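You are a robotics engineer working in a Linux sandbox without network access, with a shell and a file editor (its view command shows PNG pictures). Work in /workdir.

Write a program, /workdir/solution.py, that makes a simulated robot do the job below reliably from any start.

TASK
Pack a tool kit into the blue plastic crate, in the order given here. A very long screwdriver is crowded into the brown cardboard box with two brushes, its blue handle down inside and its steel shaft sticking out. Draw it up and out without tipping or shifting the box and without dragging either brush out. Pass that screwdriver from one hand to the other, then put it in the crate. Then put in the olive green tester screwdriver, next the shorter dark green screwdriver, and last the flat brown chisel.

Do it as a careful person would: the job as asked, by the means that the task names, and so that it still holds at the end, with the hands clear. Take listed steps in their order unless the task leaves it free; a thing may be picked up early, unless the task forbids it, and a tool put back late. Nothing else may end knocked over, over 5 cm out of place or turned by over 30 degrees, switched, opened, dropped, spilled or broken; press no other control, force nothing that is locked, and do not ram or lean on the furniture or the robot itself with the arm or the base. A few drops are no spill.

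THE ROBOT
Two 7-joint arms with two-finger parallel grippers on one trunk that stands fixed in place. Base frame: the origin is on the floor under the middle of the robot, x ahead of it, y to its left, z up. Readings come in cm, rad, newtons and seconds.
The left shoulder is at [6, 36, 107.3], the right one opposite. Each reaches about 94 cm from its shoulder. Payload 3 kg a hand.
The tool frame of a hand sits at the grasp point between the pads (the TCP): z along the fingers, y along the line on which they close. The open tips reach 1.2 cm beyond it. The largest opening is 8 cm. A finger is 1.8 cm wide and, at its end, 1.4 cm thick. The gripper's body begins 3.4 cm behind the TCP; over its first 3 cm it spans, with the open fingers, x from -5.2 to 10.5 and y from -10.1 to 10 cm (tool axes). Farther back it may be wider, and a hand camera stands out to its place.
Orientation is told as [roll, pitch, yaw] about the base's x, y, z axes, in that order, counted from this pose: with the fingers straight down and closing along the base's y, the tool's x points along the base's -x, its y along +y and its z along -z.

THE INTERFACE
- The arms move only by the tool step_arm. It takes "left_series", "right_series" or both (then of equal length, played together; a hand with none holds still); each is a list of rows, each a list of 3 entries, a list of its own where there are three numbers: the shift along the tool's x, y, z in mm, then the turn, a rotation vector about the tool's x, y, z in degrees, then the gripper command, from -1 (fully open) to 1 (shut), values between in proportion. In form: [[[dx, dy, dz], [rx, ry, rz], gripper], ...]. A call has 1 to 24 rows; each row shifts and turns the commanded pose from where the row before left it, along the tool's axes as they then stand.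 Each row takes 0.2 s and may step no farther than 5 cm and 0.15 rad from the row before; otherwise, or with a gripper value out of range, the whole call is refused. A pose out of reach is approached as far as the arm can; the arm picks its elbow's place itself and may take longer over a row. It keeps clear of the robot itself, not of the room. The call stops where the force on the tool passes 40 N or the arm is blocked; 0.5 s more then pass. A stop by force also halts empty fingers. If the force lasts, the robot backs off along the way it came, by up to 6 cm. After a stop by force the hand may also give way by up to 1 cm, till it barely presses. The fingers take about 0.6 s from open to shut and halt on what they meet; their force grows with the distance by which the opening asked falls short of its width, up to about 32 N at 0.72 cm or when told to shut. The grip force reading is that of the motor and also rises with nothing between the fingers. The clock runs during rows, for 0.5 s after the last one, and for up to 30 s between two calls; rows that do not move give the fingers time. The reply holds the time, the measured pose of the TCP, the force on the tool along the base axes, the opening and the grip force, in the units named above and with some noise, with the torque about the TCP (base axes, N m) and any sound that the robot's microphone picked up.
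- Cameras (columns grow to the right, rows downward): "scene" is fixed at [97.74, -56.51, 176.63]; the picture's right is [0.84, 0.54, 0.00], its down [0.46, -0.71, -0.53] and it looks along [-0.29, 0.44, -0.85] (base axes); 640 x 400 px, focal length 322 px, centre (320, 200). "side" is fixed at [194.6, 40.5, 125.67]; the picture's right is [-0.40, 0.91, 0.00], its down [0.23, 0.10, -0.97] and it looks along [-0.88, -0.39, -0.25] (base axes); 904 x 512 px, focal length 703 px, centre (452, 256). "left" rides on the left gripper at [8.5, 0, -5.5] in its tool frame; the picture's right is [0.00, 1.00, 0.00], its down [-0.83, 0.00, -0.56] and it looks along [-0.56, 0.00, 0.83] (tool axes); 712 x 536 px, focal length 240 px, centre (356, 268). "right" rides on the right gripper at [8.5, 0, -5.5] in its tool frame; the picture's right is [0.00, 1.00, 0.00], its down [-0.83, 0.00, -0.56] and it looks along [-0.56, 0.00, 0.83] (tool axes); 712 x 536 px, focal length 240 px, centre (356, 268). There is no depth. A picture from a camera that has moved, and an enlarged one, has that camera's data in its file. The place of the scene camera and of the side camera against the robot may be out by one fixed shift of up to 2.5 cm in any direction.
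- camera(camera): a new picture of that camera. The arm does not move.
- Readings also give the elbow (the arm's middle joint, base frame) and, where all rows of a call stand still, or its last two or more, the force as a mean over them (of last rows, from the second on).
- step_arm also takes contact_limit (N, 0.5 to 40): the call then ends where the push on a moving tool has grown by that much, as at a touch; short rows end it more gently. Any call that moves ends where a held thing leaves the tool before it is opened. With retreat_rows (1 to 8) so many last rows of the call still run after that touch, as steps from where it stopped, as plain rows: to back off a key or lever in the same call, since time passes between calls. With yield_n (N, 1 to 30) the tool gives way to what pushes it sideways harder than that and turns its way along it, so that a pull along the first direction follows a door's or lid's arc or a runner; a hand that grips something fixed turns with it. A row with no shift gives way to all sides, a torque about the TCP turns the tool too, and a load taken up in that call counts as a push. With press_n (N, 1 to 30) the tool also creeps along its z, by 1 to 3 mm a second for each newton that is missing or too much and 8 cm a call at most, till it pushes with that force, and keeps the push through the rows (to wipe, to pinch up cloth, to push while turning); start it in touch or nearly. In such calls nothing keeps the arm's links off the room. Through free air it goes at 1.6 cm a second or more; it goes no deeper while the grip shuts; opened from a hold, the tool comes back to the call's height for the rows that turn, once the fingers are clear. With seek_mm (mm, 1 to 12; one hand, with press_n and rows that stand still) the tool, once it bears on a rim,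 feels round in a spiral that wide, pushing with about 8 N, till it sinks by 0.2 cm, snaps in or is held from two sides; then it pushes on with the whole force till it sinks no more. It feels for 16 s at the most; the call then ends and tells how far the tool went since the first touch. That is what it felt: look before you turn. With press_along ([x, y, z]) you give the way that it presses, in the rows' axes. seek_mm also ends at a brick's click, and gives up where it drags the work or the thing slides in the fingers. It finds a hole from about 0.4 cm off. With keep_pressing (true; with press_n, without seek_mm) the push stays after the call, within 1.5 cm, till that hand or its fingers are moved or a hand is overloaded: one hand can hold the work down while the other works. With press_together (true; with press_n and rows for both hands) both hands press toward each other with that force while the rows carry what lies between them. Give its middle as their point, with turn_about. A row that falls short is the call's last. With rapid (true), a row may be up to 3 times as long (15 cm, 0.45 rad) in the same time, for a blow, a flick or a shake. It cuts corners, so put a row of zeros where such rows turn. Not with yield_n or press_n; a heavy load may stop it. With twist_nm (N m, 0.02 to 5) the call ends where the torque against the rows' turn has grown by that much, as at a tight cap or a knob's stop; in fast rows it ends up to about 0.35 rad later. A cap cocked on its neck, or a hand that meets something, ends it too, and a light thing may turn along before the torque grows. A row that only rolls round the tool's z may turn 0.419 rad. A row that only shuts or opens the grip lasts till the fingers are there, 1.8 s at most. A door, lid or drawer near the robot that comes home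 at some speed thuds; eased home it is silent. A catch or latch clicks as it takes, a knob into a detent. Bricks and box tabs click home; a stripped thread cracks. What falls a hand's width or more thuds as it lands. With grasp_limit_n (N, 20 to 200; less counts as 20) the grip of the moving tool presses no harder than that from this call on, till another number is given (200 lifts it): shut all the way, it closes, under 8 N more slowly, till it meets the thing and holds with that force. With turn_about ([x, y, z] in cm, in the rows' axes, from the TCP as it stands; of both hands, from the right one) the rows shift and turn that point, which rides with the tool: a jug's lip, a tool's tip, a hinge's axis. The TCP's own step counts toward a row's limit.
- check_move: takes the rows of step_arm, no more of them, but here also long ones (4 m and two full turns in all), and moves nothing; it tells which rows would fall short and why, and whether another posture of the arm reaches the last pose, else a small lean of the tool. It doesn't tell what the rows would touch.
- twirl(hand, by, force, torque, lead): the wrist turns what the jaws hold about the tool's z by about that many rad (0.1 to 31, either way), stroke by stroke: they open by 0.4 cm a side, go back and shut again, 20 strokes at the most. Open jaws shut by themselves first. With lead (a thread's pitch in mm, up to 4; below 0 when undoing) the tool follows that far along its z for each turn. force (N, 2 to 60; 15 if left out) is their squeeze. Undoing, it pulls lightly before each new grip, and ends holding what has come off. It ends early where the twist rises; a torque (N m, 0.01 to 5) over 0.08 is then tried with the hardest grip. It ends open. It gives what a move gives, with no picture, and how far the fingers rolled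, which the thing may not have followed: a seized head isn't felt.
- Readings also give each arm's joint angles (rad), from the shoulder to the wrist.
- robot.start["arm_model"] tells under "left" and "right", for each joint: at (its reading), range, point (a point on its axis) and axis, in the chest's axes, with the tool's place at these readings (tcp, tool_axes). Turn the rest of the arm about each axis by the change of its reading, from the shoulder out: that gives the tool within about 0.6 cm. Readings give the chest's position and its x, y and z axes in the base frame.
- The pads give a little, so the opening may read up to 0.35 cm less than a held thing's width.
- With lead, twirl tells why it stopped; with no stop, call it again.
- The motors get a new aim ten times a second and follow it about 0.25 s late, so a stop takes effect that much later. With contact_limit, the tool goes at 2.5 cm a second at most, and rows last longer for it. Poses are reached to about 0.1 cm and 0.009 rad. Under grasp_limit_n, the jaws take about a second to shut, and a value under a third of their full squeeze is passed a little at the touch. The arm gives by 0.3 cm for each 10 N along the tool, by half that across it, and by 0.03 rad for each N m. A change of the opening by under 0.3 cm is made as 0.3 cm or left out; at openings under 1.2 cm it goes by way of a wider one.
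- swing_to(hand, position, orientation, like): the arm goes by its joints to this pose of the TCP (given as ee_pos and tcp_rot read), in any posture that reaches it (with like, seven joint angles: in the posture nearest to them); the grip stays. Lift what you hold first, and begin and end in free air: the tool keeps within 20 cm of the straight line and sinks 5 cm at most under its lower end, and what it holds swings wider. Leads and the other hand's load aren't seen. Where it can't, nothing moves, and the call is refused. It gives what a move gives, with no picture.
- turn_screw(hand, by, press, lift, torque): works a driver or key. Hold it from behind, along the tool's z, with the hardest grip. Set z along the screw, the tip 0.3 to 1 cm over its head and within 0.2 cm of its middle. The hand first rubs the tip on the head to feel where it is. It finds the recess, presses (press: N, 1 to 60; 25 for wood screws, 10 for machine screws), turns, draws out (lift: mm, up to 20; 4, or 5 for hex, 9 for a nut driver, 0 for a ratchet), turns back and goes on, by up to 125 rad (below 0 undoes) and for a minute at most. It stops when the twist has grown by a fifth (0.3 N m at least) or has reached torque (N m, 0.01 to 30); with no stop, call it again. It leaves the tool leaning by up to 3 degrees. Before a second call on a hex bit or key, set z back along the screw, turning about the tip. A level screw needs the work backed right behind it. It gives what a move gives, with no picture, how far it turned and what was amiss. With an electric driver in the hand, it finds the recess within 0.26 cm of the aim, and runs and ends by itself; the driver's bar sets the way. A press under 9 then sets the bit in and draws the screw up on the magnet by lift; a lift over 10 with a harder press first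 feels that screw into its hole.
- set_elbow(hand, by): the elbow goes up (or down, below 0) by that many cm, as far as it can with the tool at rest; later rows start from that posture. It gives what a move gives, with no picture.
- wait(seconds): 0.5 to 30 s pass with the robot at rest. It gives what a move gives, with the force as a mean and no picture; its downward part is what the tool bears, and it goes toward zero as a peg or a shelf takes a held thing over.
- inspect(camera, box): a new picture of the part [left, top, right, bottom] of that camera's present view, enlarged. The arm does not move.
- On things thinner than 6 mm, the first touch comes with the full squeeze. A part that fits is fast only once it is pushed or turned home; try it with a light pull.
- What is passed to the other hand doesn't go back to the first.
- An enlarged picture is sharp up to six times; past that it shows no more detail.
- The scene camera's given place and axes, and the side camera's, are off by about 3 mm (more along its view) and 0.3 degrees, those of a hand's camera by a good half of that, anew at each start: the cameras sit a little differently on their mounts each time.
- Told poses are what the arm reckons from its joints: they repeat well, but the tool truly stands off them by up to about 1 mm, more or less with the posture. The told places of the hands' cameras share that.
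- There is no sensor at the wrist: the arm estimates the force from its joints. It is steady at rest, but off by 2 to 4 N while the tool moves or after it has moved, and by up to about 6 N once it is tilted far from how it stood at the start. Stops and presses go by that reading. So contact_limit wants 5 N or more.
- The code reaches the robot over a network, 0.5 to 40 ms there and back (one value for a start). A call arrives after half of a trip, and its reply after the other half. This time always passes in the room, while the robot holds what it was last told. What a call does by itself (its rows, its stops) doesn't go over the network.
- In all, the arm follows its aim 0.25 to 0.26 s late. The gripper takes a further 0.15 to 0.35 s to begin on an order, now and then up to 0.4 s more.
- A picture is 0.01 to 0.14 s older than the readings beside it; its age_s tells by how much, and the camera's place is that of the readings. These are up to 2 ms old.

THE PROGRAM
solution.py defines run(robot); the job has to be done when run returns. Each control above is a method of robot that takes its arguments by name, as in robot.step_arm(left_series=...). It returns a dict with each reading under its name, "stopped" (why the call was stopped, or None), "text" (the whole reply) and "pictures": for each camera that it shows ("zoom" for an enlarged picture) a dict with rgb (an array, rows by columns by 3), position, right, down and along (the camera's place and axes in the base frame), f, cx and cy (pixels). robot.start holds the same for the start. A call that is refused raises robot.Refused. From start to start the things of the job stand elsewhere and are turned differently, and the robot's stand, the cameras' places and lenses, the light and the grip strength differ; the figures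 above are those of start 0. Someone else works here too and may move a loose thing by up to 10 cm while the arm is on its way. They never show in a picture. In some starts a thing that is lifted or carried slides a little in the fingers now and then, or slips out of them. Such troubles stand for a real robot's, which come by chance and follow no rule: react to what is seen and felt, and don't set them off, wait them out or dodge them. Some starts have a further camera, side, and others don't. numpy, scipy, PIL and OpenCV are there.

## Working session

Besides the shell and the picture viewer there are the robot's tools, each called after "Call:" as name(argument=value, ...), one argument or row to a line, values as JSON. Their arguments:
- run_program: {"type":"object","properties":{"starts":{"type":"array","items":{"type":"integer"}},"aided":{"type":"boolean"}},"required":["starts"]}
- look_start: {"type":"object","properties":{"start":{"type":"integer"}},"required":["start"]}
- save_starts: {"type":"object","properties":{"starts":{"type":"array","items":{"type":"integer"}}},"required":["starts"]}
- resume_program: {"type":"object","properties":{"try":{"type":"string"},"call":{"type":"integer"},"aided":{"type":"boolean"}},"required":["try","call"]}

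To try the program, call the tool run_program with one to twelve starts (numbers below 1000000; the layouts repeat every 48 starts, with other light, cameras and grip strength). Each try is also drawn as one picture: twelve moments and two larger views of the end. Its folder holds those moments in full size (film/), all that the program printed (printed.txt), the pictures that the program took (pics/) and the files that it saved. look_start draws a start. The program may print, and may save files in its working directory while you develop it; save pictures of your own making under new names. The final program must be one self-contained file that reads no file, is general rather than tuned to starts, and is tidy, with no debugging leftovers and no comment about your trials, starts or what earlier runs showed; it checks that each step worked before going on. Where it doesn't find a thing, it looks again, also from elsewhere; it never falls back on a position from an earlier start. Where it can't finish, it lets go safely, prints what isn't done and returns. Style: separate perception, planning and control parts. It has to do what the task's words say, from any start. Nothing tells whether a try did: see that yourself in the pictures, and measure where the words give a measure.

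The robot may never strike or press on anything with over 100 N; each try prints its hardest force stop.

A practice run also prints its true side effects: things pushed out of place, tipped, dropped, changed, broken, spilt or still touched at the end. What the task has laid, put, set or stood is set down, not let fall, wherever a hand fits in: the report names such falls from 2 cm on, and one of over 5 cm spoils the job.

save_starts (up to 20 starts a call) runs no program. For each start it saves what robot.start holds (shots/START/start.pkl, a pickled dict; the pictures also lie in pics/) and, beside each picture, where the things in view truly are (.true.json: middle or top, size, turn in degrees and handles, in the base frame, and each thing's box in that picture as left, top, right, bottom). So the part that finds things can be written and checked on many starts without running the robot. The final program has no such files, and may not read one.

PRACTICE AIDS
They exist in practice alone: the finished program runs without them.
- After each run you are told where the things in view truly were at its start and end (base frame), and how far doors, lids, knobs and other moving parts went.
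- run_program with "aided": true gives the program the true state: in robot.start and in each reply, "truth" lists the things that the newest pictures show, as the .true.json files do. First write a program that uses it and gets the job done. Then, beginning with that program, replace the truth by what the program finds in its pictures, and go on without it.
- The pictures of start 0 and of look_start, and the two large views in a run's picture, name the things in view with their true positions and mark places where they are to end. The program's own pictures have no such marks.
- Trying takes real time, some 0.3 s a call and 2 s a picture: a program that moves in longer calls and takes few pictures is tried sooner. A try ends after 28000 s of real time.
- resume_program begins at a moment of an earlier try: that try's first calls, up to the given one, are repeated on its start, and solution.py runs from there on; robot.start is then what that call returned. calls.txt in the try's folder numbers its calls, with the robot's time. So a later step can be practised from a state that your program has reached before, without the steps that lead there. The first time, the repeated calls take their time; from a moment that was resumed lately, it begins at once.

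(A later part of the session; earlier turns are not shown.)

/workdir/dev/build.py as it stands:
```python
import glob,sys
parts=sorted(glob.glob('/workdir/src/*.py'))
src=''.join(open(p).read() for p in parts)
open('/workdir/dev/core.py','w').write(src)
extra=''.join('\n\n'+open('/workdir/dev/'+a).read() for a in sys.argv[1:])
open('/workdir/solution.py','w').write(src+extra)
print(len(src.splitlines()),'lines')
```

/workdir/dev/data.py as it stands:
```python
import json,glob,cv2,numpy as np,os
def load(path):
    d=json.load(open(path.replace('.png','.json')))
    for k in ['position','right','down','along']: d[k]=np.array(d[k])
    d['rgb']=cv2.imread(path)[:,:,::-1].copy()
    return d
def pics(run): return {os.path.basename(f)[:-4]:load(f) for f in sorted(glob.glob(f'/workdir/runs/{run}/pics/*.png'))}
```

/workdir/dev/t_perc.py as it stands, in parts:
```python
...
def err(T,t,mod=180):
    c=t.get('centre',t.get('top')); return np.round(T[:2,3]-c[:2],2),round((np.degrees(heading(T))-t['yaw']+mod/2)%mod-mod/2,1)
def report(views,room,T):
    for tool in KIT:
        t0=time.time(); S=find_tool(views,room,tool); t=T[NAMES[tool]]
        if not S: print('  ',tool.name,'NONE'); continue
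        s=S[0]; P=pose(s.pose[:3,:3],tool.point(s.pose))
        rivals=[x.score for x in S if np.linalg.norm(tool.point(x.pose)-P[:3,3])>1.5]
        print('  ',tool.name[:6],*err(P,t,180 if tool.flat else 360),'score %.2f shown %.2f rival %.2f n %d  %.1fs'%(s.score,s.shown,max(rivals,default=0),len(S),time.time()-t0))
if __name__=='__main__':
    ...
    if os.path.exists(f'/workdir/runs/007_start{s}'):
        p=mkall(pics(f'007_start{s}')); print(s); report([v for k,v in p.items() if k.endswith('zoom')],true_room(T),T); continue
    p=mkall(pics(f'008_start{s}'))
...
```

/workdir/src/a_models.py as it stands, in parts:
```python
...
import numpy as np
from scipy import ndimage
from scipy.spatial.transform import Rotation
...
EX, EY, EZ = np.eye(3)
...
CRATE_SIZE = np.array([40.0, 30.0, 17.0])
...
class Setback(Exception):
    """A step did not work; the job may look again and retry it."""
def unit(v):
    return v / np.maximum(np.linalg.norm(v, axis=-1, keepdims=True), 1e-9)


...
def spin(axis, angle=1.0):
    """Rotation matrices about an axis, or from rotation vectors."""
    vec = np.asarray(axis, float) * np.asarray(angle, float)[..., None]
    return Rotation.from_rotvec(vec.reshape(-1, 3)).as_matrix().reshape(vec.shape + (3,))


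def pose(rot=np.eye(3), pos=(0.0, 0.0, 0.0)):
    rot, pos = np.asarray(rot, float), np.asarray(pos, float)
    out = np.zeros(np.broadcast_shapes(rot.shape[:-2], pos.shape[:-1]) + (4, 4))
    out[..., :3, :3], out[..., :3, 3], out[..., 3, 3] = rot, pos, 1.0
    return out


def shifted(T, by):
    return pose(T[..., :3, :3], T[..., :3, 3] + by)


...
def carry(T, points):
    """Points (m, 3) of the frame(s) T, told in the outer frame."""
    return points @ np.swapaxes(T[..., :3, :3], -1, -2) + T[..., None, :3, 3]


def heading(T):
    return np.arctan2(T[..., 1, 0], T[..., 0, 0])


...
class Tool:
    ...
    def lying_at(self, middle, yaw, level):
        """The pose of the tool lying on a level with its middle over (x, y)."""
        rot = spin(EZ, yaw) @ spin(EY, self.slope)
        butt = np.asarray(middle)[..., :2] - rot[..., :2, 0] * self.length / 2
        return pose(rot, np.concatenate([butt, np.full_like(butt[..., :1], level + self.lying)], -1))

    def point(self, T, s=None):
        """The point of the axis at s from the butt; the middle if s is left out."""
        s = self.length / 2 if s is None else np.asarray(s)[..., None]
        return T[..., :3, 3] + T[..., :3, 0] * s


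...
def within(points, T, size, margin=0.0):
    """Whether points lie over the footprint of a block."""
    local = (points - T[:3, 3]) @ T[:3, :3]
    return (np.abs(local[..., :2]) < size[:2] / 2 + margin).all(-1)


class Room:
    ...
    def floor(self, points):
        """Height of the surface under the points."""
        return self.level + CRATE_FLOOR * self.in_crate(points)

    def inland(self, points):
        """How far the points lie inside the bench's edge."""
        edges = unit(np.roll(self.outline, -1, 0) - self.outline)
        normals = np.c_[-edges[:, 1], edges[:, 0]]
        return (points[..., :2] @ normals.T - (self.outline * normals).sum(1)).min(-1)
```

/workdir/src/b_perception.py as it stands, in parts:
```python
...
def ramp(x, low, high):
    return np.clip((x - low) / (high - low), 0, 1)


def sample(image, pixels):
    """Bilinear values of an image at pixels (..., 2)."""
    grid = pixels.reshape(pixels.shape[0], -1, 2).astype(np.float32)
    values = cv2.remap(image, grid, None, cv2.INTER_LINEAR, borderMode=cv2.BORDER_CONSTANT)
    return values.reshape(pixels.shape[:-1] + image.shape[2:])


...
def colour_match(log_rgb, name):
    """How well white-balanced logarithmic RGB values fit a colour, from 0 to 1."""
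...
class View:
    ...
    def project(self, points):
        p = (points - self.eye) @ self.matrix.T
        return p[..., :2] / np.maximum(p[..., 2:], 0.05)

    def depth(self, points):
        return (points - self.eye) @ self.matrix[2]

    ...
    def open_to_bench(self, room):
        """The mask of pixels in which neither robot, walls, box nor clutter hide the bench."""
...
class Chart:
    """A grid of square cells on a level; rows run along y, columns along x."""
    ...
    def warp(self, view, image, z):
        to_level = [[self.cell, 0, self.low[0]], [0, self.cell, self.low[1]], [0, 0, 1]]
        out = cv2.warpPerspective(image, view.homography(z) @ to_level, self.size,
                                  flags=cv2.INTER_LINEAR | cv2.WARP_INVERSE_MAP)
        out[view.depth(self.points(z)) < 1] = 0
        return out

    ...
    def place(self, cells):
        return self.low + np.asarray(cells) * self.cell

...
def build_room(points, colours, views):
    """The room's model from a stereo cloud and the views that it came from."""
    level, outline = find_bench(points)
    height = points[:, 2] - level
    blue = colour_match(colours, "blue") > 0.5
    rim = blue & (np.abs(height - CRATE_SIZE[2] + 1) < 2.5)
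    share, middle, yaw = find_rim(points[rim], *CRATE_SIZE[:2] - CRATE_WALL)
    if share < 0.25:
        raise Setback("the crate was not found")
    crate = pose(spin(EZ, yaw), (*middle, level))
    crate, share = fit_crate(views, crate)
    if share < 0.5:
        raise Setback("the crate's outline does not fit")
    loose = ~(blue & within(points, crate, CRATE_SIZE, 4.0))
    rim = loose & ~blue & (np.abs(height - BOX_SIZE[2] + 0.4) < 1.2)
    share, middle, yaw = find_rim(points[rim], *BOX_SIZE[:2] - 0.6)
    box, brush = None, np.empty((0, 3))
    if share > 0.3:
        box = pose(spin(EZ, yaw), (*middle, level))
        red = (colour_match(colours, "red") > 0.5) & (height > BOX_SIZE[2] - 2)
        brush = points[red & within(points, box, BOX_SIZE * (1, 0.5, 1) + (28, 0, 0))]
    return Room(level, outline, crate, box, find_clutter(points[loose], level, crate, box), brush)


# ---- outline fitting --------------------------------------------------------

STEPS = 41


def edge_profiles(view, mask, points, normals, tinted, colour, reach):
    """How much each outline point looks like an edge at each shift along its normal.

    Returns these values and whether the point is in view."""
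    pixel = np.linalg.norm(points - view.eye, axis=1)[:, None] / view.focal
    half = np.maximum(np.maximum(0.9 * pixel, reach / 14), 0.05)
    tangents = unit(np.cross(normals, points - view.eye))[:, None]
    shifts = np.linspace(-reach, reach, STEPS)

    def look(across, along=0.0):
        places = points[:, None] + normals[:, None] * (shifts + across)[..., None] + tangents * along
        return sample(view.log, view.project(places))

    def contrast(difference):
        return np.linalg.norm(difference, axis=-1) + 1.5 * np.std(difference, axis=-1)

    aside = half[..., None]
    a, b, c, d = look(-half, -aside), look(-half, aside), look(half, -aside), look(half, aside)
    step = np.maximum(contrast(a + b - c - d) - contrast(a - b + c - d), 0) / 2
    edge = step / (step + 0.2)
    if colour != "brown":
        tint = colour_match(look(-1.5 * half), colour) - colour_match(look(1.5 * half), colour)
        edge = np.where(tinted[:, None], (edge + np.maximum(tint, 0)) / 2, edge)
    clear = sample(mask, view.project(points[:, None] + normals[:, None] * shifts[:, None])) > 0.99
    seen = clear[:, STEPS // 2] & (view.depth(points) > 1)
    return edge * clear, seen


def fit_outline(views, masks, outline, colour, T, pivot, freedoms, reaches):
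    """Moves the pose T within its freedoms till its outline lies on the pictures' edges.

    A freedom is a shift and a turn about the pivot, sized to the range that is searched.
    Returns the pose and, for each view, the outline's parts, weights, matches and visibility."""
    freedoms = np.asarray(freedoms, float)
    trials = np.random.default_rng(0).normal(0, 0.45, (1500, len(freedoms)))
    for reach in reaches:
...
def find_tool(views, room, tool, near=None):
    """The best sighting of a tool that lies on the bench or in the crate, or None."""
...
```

View /workdir/dev/m1.png

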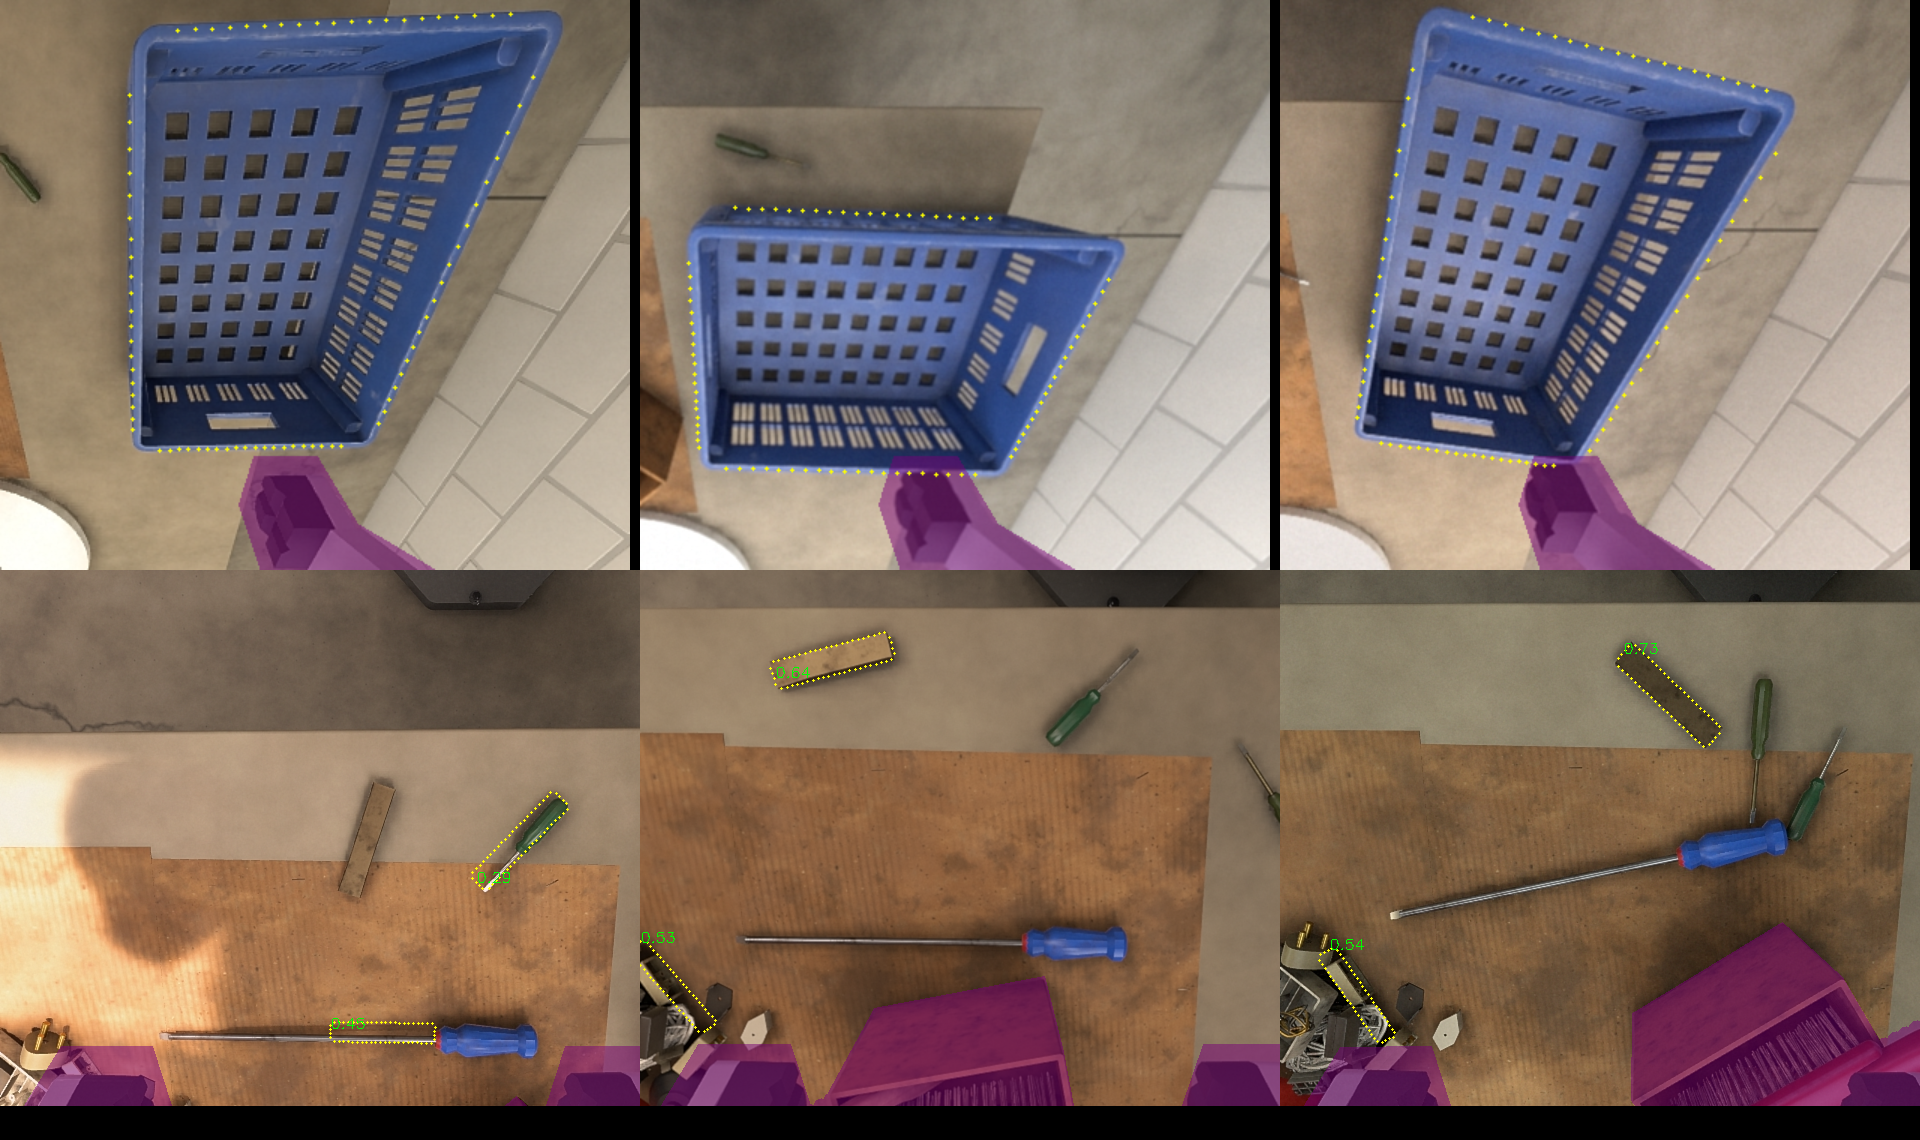

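```bash
cd /workdir && python3 - <<'E'
s=open('src/b_perception.py').read()
a=s.index('# ---- outline fitting')
s=s[:a]+'''# ---- outline fitting --------------------------------------------------------

STEPS = 41
MIDDLE = STEPS // 2


@dataclass
class Outline:
    """Points on a thing's outline as seen from one eye."""
    points: np.ndarray
    normals: np.ndarray
    parts: np.ndarray     # which side or end each point belongs to
    tinted: np.ndarray    # whether the thing's own colour lies just inside the point


def contrast(difference):
    return np.linalg.norm(difference, axis=-1) + 1.5 * np.std(difference, axis=-1)


def edge_profiles(view, mask, line, colour, reach):
    """How much each outline point looks like an edge at each shift along its normal,
    and whether the point is in view."""
    rays = line.points - view.eye
    half = np.maximum(0.9 * np.linalg.norm(rays, axis=1)[:, None] / view.focal, max(reach / 18, 0.05))
    tangents = unit(np.cross(line.normals, rays))[:, None]
    shifts = np.linspace(-reach, reach, STEPS)

    def look(image, across):
        places = line.points[:, None] + line.normals[:, None] * (shifts + across)[..., None]
        return sum(sample(image, view.project(places + tangents * d)) for d in (-0.15, 0, 0.15)) / 3

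    step = contrast(look(view.log, -half) - look(view.log, half))
    edge = step / (step + 0.18)
    if line.tinted.any():
        inner, outer = (colour_match(look(view.log, side * 1.6 * half), colour) for side in (-1, 1))
        edge = np.where(line.tinted[:, None], (edge + np.maximum(inner - outer, 0)) / 2, edge)
    clear = look(mask, 0 * half) > 0.99
    return edge * clear, clear[:, MIDDLE] & (view.depth(line.points) > 1)


def fit_outline(views, masks, outline, colour, T, pivot, freedoms, reaches):
    """Moves the pose T within its freedoms till its outline lies on the pictures' edges.

    A freedom is a shift and a turn about the pivot, sized to the range that is searched."""
    freedoms = np.asarray(freedoms, float)
    trials = np.random.default_rng(0).normal(0, 0.45, (1500, len(freedoms)))
    for reach in reaches:
        scale = reach / reaches[0]
        tables, slopes = [], []
        for view, mask in zip(views, masks):
            line = outline(T, view.eye)
            edge, seen = edge_profiles(view, mask, line, colour, reach)
            tables.append(edge[seen])
            slopes.append((np.c_[line.normals, np.cross(line.points - pivot, line.normals)] @ freedoms.T)[seen])
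        table, slope = np.vstack(tables), np.vstack(slopes) * scale / reach * MIDDLE
        table[:, [0, -1]] = 0
        best = np.zeros(len(freedoms))
        for spread in (1.0, 0.35, 0.12):
            tried = np.vstack([best, best + trials * spread])
            index = np.clip(np.rint(tried @ slope.T).astype(int) + MIDDLE, 0, STEPS - 1)
            total = table[np.arange(len(table)), index].sum(1)
            best = tried[np.argmax(total - 0.01 * total.max() * (tried ** 2).sum(1))]
        move = best * scale @ freedoms
        T = pose(spin(move[3:]), pivot + move[:3]) @ shifted(T, -pivot)
        pivot = pivot + move[:3]
    return T


def outline_match(views, masks, outline, colour, T, slack):
    """For each part of an outline that is in view, how far its edges stand out from
    their surroundings; and the largest share of the outline that one view shows."""
    shifts = np.linspace(-1.2, 1.2, STEPS)
    parts, matches, shown = [], [], 0.0
    for view, mask in zip(views, masks):
        line = outline(T, view.eye)
        edge, seen = edge_profiles(view, mask, line, colour, 1.2)
        match = edge[:, np.abs(shifts) < slack].max(1) - 0.7 * edge[:, shifts > slack + 0.4].mean(1)
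        parts.append(line.parts[seen])
        matches.append(match[seen])
        shown = max(shown, seen.mean())
    parts, matches = np.concatenate(parts), np.concatenate(matches)
    return {k: matches[parts == k].mean() for k in np.unique(parts) if np.sum(parts == k) > 2}, shown


def level_freedoms(T, along, across, turn):
    forward = spin(EZ, heading(T))
    return [np.r_[forward[:, 0] * along, 0, 0, 0], np.r_[forward[:, 1] * across, 0, 0, 0],
            np.r_[0, 0, 0, EZ * turn]]


def crate_outline(T, eye):
    """The crate's outer edges as they stand against the bench: the rim's, or the foot's."""
    local_eye = (eye - T[:3, 3]) @ T[:3, :3]
    points, normals = [], []
    for axis, side in itertools.product((0, 1), (-1, 1)):
        outward, along = np.eye(3)[axis] * side, np.eye(3)[1 - axis]
        half = CRATE_SIZE[axis] / 2
        if local_eye @ outward - half < 0.04 * (local_eye[2] - CRATE_SIZE[2]):
            middle = outward * half + EZ * (CRATE_SIZE[2] - 0.4)
        else:
            middle = outward * (half - 0.3) + 0.4 * EZ
        line = middle + np.linspace(-1, 1, 20)[:, None] * along * (CRATE_SIZE[1 - axis] / 2 - 3.5)
        across = unit(np.cross(along, line - local_eye))
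        points.append(line)
        normals.append(across * np.sign(across @ outward)[:, None])
    return Outline(carry(T, np.vstack(points)), np.vstack(normals) @ T[:3, :3].T,
                   np.repeat(np.arange(4), 20), np.ones(80, bool))


def fit_crate(views, T):
    """The crate's pose near T and how well it fits; NaN if too little of it is in view."""
    masks = [view.clear for view in views]
    T = fit_outline(views, masks, crate_outline, "blue", T, T[:3, 3],
                    level_freedoms(T, 2.0, 2.0, 0.08), (2.0, 1.5))
    match, _ = outline_match(views, masks, crate_outline, "blue", T, 0.55)
    ends, sides = ([m for k, m in match.items() if k // 2 == axis] for axis in (0, 1))
    return T, min(np.mean(ends), np.mean(sides)) if ends and sides else np.nan


def tool_outline(tool):
    """A function that gives a tool's outline. Its parts: the two sides, the ends, the shaft."""
    s = np.linspace(0.4, tool.handle - 0.3, 22)
    if not tool.flat:
        s = np.r_[s, np.linspace(tool.handle + 0.8, tool.length - 0.6, 10 + int(tool.length / 3))]
    widening = (tool.radius(s + 0.2) - tool.radius(s - 0.2)) / 0.4

    def outline(T, eye):
        axis = T[:3, 0]
        centres = tool.point(T, np.r_[s, 0, tool.handle]) + T[:3, 2] * tool.lying * tool.flat
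        rays = unit(centres - eye)
        across = unit(np.cross(axis, rays))
        ahead = np.cross(rays, across)
        spoke = T[:3, 1] * np.sign(across @ T[:3, 1])[:, None] if tool.flat else across
        points, normals, parts = [], [], []
        for part, side in enumerate((-1, 1)):
            points.append(centres[:-2] + side * spoke[:-2] * tool.radius(s)[:, None])
            normals.append(unit(side * across[:-2] - ahead[:-2] * widening[:, None]))
            parts.append(np.where(s < tool.handle, part, 3))
        for k, side, radius in ((-2, -1, tool.radius(0)), (-1, 1, tool.radius(tool.handle))):
            bulge = 0 if tool.flat else radius * abs(rays[k] @ axis)
            spread = np.linspace(-0.6, 0.6, 6)[:, None] * spoke[k] * radius
            points.append(centres[k] + side * ahead[k] * bulge + spread)
            normals.append(np.tile(side * ahead[k], (6, 1)))
            parts.append(np.full(6, 2))
        parts = np.concatenate(parts)
        return Outline(np.vstack(points), np.vstack(normals), parts, (parts < 3) & (not tool.flat))

    return outline


@dataclass
class Sighting:
    pose: np.ndarray
    score: float      # how well the part in view fits
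    shown: float      # the share of the outline that is in view


def fit_tool(views, masks, tool, T, freedoms, reaches, pivot):
    outline = tool_outline(tool)
    T = fit_outline(views, masks, outline, tool.colour, T, pivot, freedoms, reaches)
    match, shown = outline_match(views, masks, outline, tool.colour, T, 0.2)
    if not match:
        return Sighting(T, 0.0, 0.0)
    spine = tool.point(T, np.linspace(0.1, 0.9, 12) * tool.handle)
    skin = np.vstack([spine + T[:3, 1] * k * tool.radius(2.0) for k in (-0.5, 0, 0.5)])
    tint = np.concatenate([colour_match(sample(view.log, view.project(skin)), tool.colour)
                           [sample(mask, view.project(skin)) > 0.99] for view, mask in zip(views, masks)])
    tint = ramp(tint.mean(), 0.3, 0.7) if len(tint) > 5 else 1.0
    return Sighting(T, tint * (np.mean(list(match.values())) + min(match.values())) / 2, shown)


def fit_lying(view, mask, tool, T):
    return fit_tool([view], [mask], tool, T, level_freedoms(T, 1.6, 1.0, 2.5 / tool.length),
                    (1.6, 0.8, 0.4), tool.point(T, tool.handle / 2))


# ---- finding the tools ------------------------------------------------------

def handle_guesses(tool, view, mask, chart, z):
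    """Middles and headings of the tool, from patches of its handle's colour."""
    patch = chart.warp(view, colour_match(view.log, tool.colour) * mask, z) > 0.5
    patch = cv2.morphologyEx(patch.astype(np.uint8), cv2.MORPH_CLOSE, np.ones((3, 3)))
    patch = cv2.morphologyEx(patch, cv2.MORPH_OPEN, np.ones((3, 3)))
    count, labels, stats, _ = cv2.connectedComponentsWithStats(patch)
    share = stats[:, cv2.CC_STAT_AREA] * chart.cell ** 2 / (tool.handle * 2 * tool.radius(tool.handle / 2))
    fitting = [k for k in range(1, count) if 0.25 < share[k] < 2.5]
    for k in sorted(fitting, key=lambda k: abs(np.log(share[k])))[:3]:
        points = chart.place(np.argwhere(labels == k)[:, ::-1])
        axis = np.linalg.eigh(np.cov(points.T))[1][:, 1]
        for way in (axis, -axis):
            yield points.mean(0) + way * (tool.length - tool.handle) / 2, np.arctan2(way[1], way[0])


def bar_guesses(tool, view, mask, chart, z):
    """Middles and headings of the tool, from calm rectangles of its size with edges all round."""
    layers = np.dstack([chart.warp(view, view.log, z), chart.warp(view, mask, z)])
    length, half = int(tool.length / chart.cell), round(tool.radius(0) / chart.cell)
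    side = int(np.hypot(*chart.size))
    found = []
    for degrees in range(0, 180, 3):
        turn = cv2.getRotationMatrix2D((chart.size[0] / 2, chart.size[1] / 2), degrees, 1)
        turn[:, 2] += (side - np.array(chart.size)) / 2
        turned = cv2.warpAffine(layers, turn, (side, side))
        steps = []
        for axis, window in ((0, (5, 1)), (1, (1, 5))):
            smooth = cv2.blur(turned, window)
            before, after = np.roll(smooth, 1, axis), np.roll(smooth, -1, axis)
            step = np.sqrt(cv2.transform((after - before) ** 2, np.float32([[1, 1, 1, 0]])))
            steps.append(step / (step + 0.12) * (np.minimum(before[..., 3], after[..., 3]) > 0.99))
        lines, ends = cv2.blur(steps[0], (length, 1)), cv2.blur(steps[1], (1, 2 * half))
        ridge, ends = cv2.dilate(lines, np.ones((3, 1))), cv2.dilate(ends, np.ones((1, 3)))
        score = np.minimum(np.roll(ridge, half, 0), np.roll(ridge, -half, 0))
        score += 0.4 * np.minimum(np.roll(ends, length // 2, 1), np.roll(ends, -(length // 2), 1))
        score -= 0.5 * (ridge + np.roll(lines, 2 * half, 0) + np.roll(lines, -2 * half, 0))
        _, top, _, cell = cv2.minMaxLoc(score)
        found.append((top, chart.place(cv2.invertAffineTransform(turn) @ (*cell, 1)), np.radians(degrees)))
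    chosen = []
    for _, middle, yaw in sorted(found, key=lambda row: -row[0]):
        if len(chosen) < 5 and all(np.linalg.norm(middle - other) > 2.5 for other, _ in chosen):
            chosen.append((middle, yaw))
    return chosen


def search_chart(view, mask, room, centre, span):
    """A chart of the part of the bench within span of the centre that a view shows, or None."""
    coarse = Chart(np.asarray(centre[:2]) - span, np.asarray(centre[:2]) + span, 1.0)
    points = coarse.points(room.level)
    points = points[(coarse.warp(view, mask, room.level) > 0.99) & (room.inland(points) > -4)]
    return Chart(points.min(0)[:2] - 1, points.max(0)[:2] + 1, 0.15) if len(points) > 20 else None


def sight_tool(views, room, tool, centre, span):
    """Sightings of a tool that lies on the bench or in the crate, the best first."""
    sightings = []
    for view in views:
        mask = view.open_to_bench(room)
        chart = search_chart(view, mask, room, centre, span)
        if chart is None:
            continue
        guess = bar_guesses if tool.flat else handle_guesses
        z = room.floor(np.asarray(centre)) + tool.lying * (1 + tool.flat)
        for middle, yaw in guess(tool, view, mask, chart, z):
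            if room.inland(middle) > -2:
                T = tool.lying_at(middle, yaw, room.floor(np.r_[middle, 0]))
                sightings.append(fit_lying(view, mask, tool, T))
    sightings = [s for s in sightings if s.shown > 0.4]
    return sorted(sightings, key=lambda s: -s.score * min(s.shown + 0.3, 1))
'''
s=s.replace('''    if share < 0.5:
        raise Setback("the crate's outline does not fit")
    loose = ~(blue & within(points, crate, CRATE_SIZE, 4.0))
''','''    if not share > 0.3:
        raise Setback("the crate's outline does not fit")
    loose = ~(blue & within(points, crate, CRATE_SIZE, 4.0))
    handle = points[loose & blue & (height < 5)]
    if len(handle):
        loose &= (height > 5) | (spatial.cKDTree(handle).query(points, distance_upper_bound=2.0)[0] > 2.0)
''')
open('src/b_perception.py','w').write(s)
s=open('src/a_models.py').read().replace("from scipy import ndimage","from scipy import ndimage, spatial")
open('src/a_models.py','w').write(s)
t=open('dev/t_perc.py').read()
t=t.replace("find_tool(views,room,tool)","sight_tool(views,room,tool,np.array([60,0,75.]),np.array([40,55]))")
t=t.replace("print('  ',tool.name[:6],*err(P,t,180 if tool.flat else 360),'score %.2f shown %.2f rival %.2f n %d  %.1fs'%(s.score,s.shown,max(rivals,default=0),len(S),time.time()-t0))","e=err(P,t,180 if tool.flat else 360); print(' |',tool.name[:2],'%.1f %.0f'%(np.linalg.norm(e[0]),e[1]),'%.2f/%.2f'%(s.score,max(rivals,default=0)),'%.0fs'%(time.time()-t0) if tool.flat else '',end='\\n' if tool.flat else '')").replace("print(s); report","print(s,end=''); report")
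open('dev/t_perc.py','w').write(t)
E
python3 dev/build.py; export OMP_NUM_THREADS=1 OPENBLAS_NUM_THREADS=1; python3 dev/t_perc.py 162 164 170 180 181 150 > /tmp/a & python3 dev/t_perc.py 99 100 102 114 116 118 122 123 130 132 133 140 > /tmp/b; wait; grep -v stereo /tmp/a; cat /tmp/b
```

```text
781 lines
162 level 75.32 crate [-0.2  -0.23] -0.1 box [-0.5  0.1] 0.5 18430 2098 edge 52.0 10.1s 0.7784997
 | lo 0.1 -0 0.63/0.33  | te 0.1 -1 0.64/0.35  | sh 0.2 0 0.63/0.39  | ch 0.2 0 0.54/0.19 6s
164 level 74.96 crate [0.41 0.51] -0.5 box [0.05 0.75] 2.5 30240 3502 edge 42.0 10.2s 0.76375616
 | lo 0.3 -0 0.72/0.29  | te 0.3 -0 0.70/0.37  | sh 0.3 -0 0.76/0.43  | ch 0.8 0 0.57/0.27 6s
170 level 74.88 crate [0.29 0.15] 0.2 box [-0.25 -0.2 ] -1.5 22934 3315 edge 42.0 10.6s 0.78866667
 | lo 0.9 0 0.66/0.36  | te 0.5 -1 0.65/0.55  | sh 0.2 0 0.69/0.32  | ch 0.2 0 0.56/0.23 6s
180 level 74.54 crate [0.22 0.63] 0.9 box [-0.25  0.25] -2.0 20873 3248 edge 46.0 10.9s 0.75412214
 | lo 0.2 -0 0.68/0.57  | te 0.2 0 0.68/0.65  | sh 0.2 0 0.68/0.39  | ch 0.2 -0 0.64/0.27 7s
181 level 74.92 crate [-0.25 -0.24] 0.2 box [-0.3   0.45] 1.5 19977 5904 edge 49.0 9.8s 0.8203284
 | lo 0.3 -0 0.65/0.30  | te 0.3 1 0.65/0.34  | sh 0.4 -0 0.66/0.33  | ch 0.3 1 0.60/0.35 7s
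150 level 74.59 crate [-0.1 -0.1] 0.5 box [-0.5  0.1] 1.5 14568 631 edge 52.0 11.0s 0.35715204
 | lo 0.2 -0 0.68/0.34  | te 0.2 -1 0.52/0.36  | sh 0.1 -2 0.71/0.33  | ch 0.1 -2 0.40/0.25 8s
99 | lo 0.4 1 0.70/0.34  | te 0.2 0 0.76/0.34  | sh 0.2 -1 0.70/0.41  | ch 0.3 1 0.57/0.25 4s
100 | lo 0.2 -0 0.69/0.32  | te 0.5 -1 0.73/0.42  | sh 0.3 0 0.69/0.44  | ch 0.1 -1 0.48/0.25 4s
102 | lo 0.3 0 0.66/0.36  | te 0.5 0 0.67/0.30  | sh 0.4 -1 0.74/0.31  | ch 0.2 -1 0.44/0.30 3s
114 | lo 0.3 0 0.70/0.30  | te 0.2 -1 0.64/0.33  | sh 0.1 0 0.64/0.32  | ch 0.1 0 0.54/0.22 4s
116 | lo 0.1 0 0.69/0.26  | te 0.2 -0 0.71/0.34  | sh 0.4 -0 0.77/0.56  | ch 0.5 0 0.61/0.29 4s
118 | lo 0.3 0 0.62/0.30  | te 0.2 1 0.75/0.39  | sh 0.3 0 0.71/0.35  | ch 0.3 1 0.57/0.25 4s
122 | lo 0.6 0 0.70/0.33  | te 0.3 -1 0.71/0.58  | sh 0.3 0 0.72/0.35  | ch 0.1 0 0.63/0.22 4s
123 | lo 0.4 0 0.72/0.29  | te 0.1 -0 0.70/0.60  | sh 0.1 -0 0.68/0.30  | ch 0.1 -0 0.41/0.29 4s
130 | lo 0.3 -0 0.72/0.31  | te 0.4 -0 0.71/0.34  | sh 0.4 0 0.73/0.47  | ch 0.1 0 0.60/0.26 4s
132 | lo 0.1 -1 0.72/0.34  | te 0.3 1 0.73/0.32  | sh 0.2 -0 0.74/0.40  | ch 0.1 -0 0.67/0.50 4s
133 | lo 0.4 -1 0.66/0.29  | te 0.4 0 0.64/0.33  | sh 0.4 -0 0.70/0.35  | ch 0.3 0 0.58/0.44 4s
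140 | lo 0.2 0 0.65/0.35  | te 0.2 -0 0.73/0.37  | sh 0.1 0 0.65/0.38  | ch 0.3 0 0.54/0.29 4s
```

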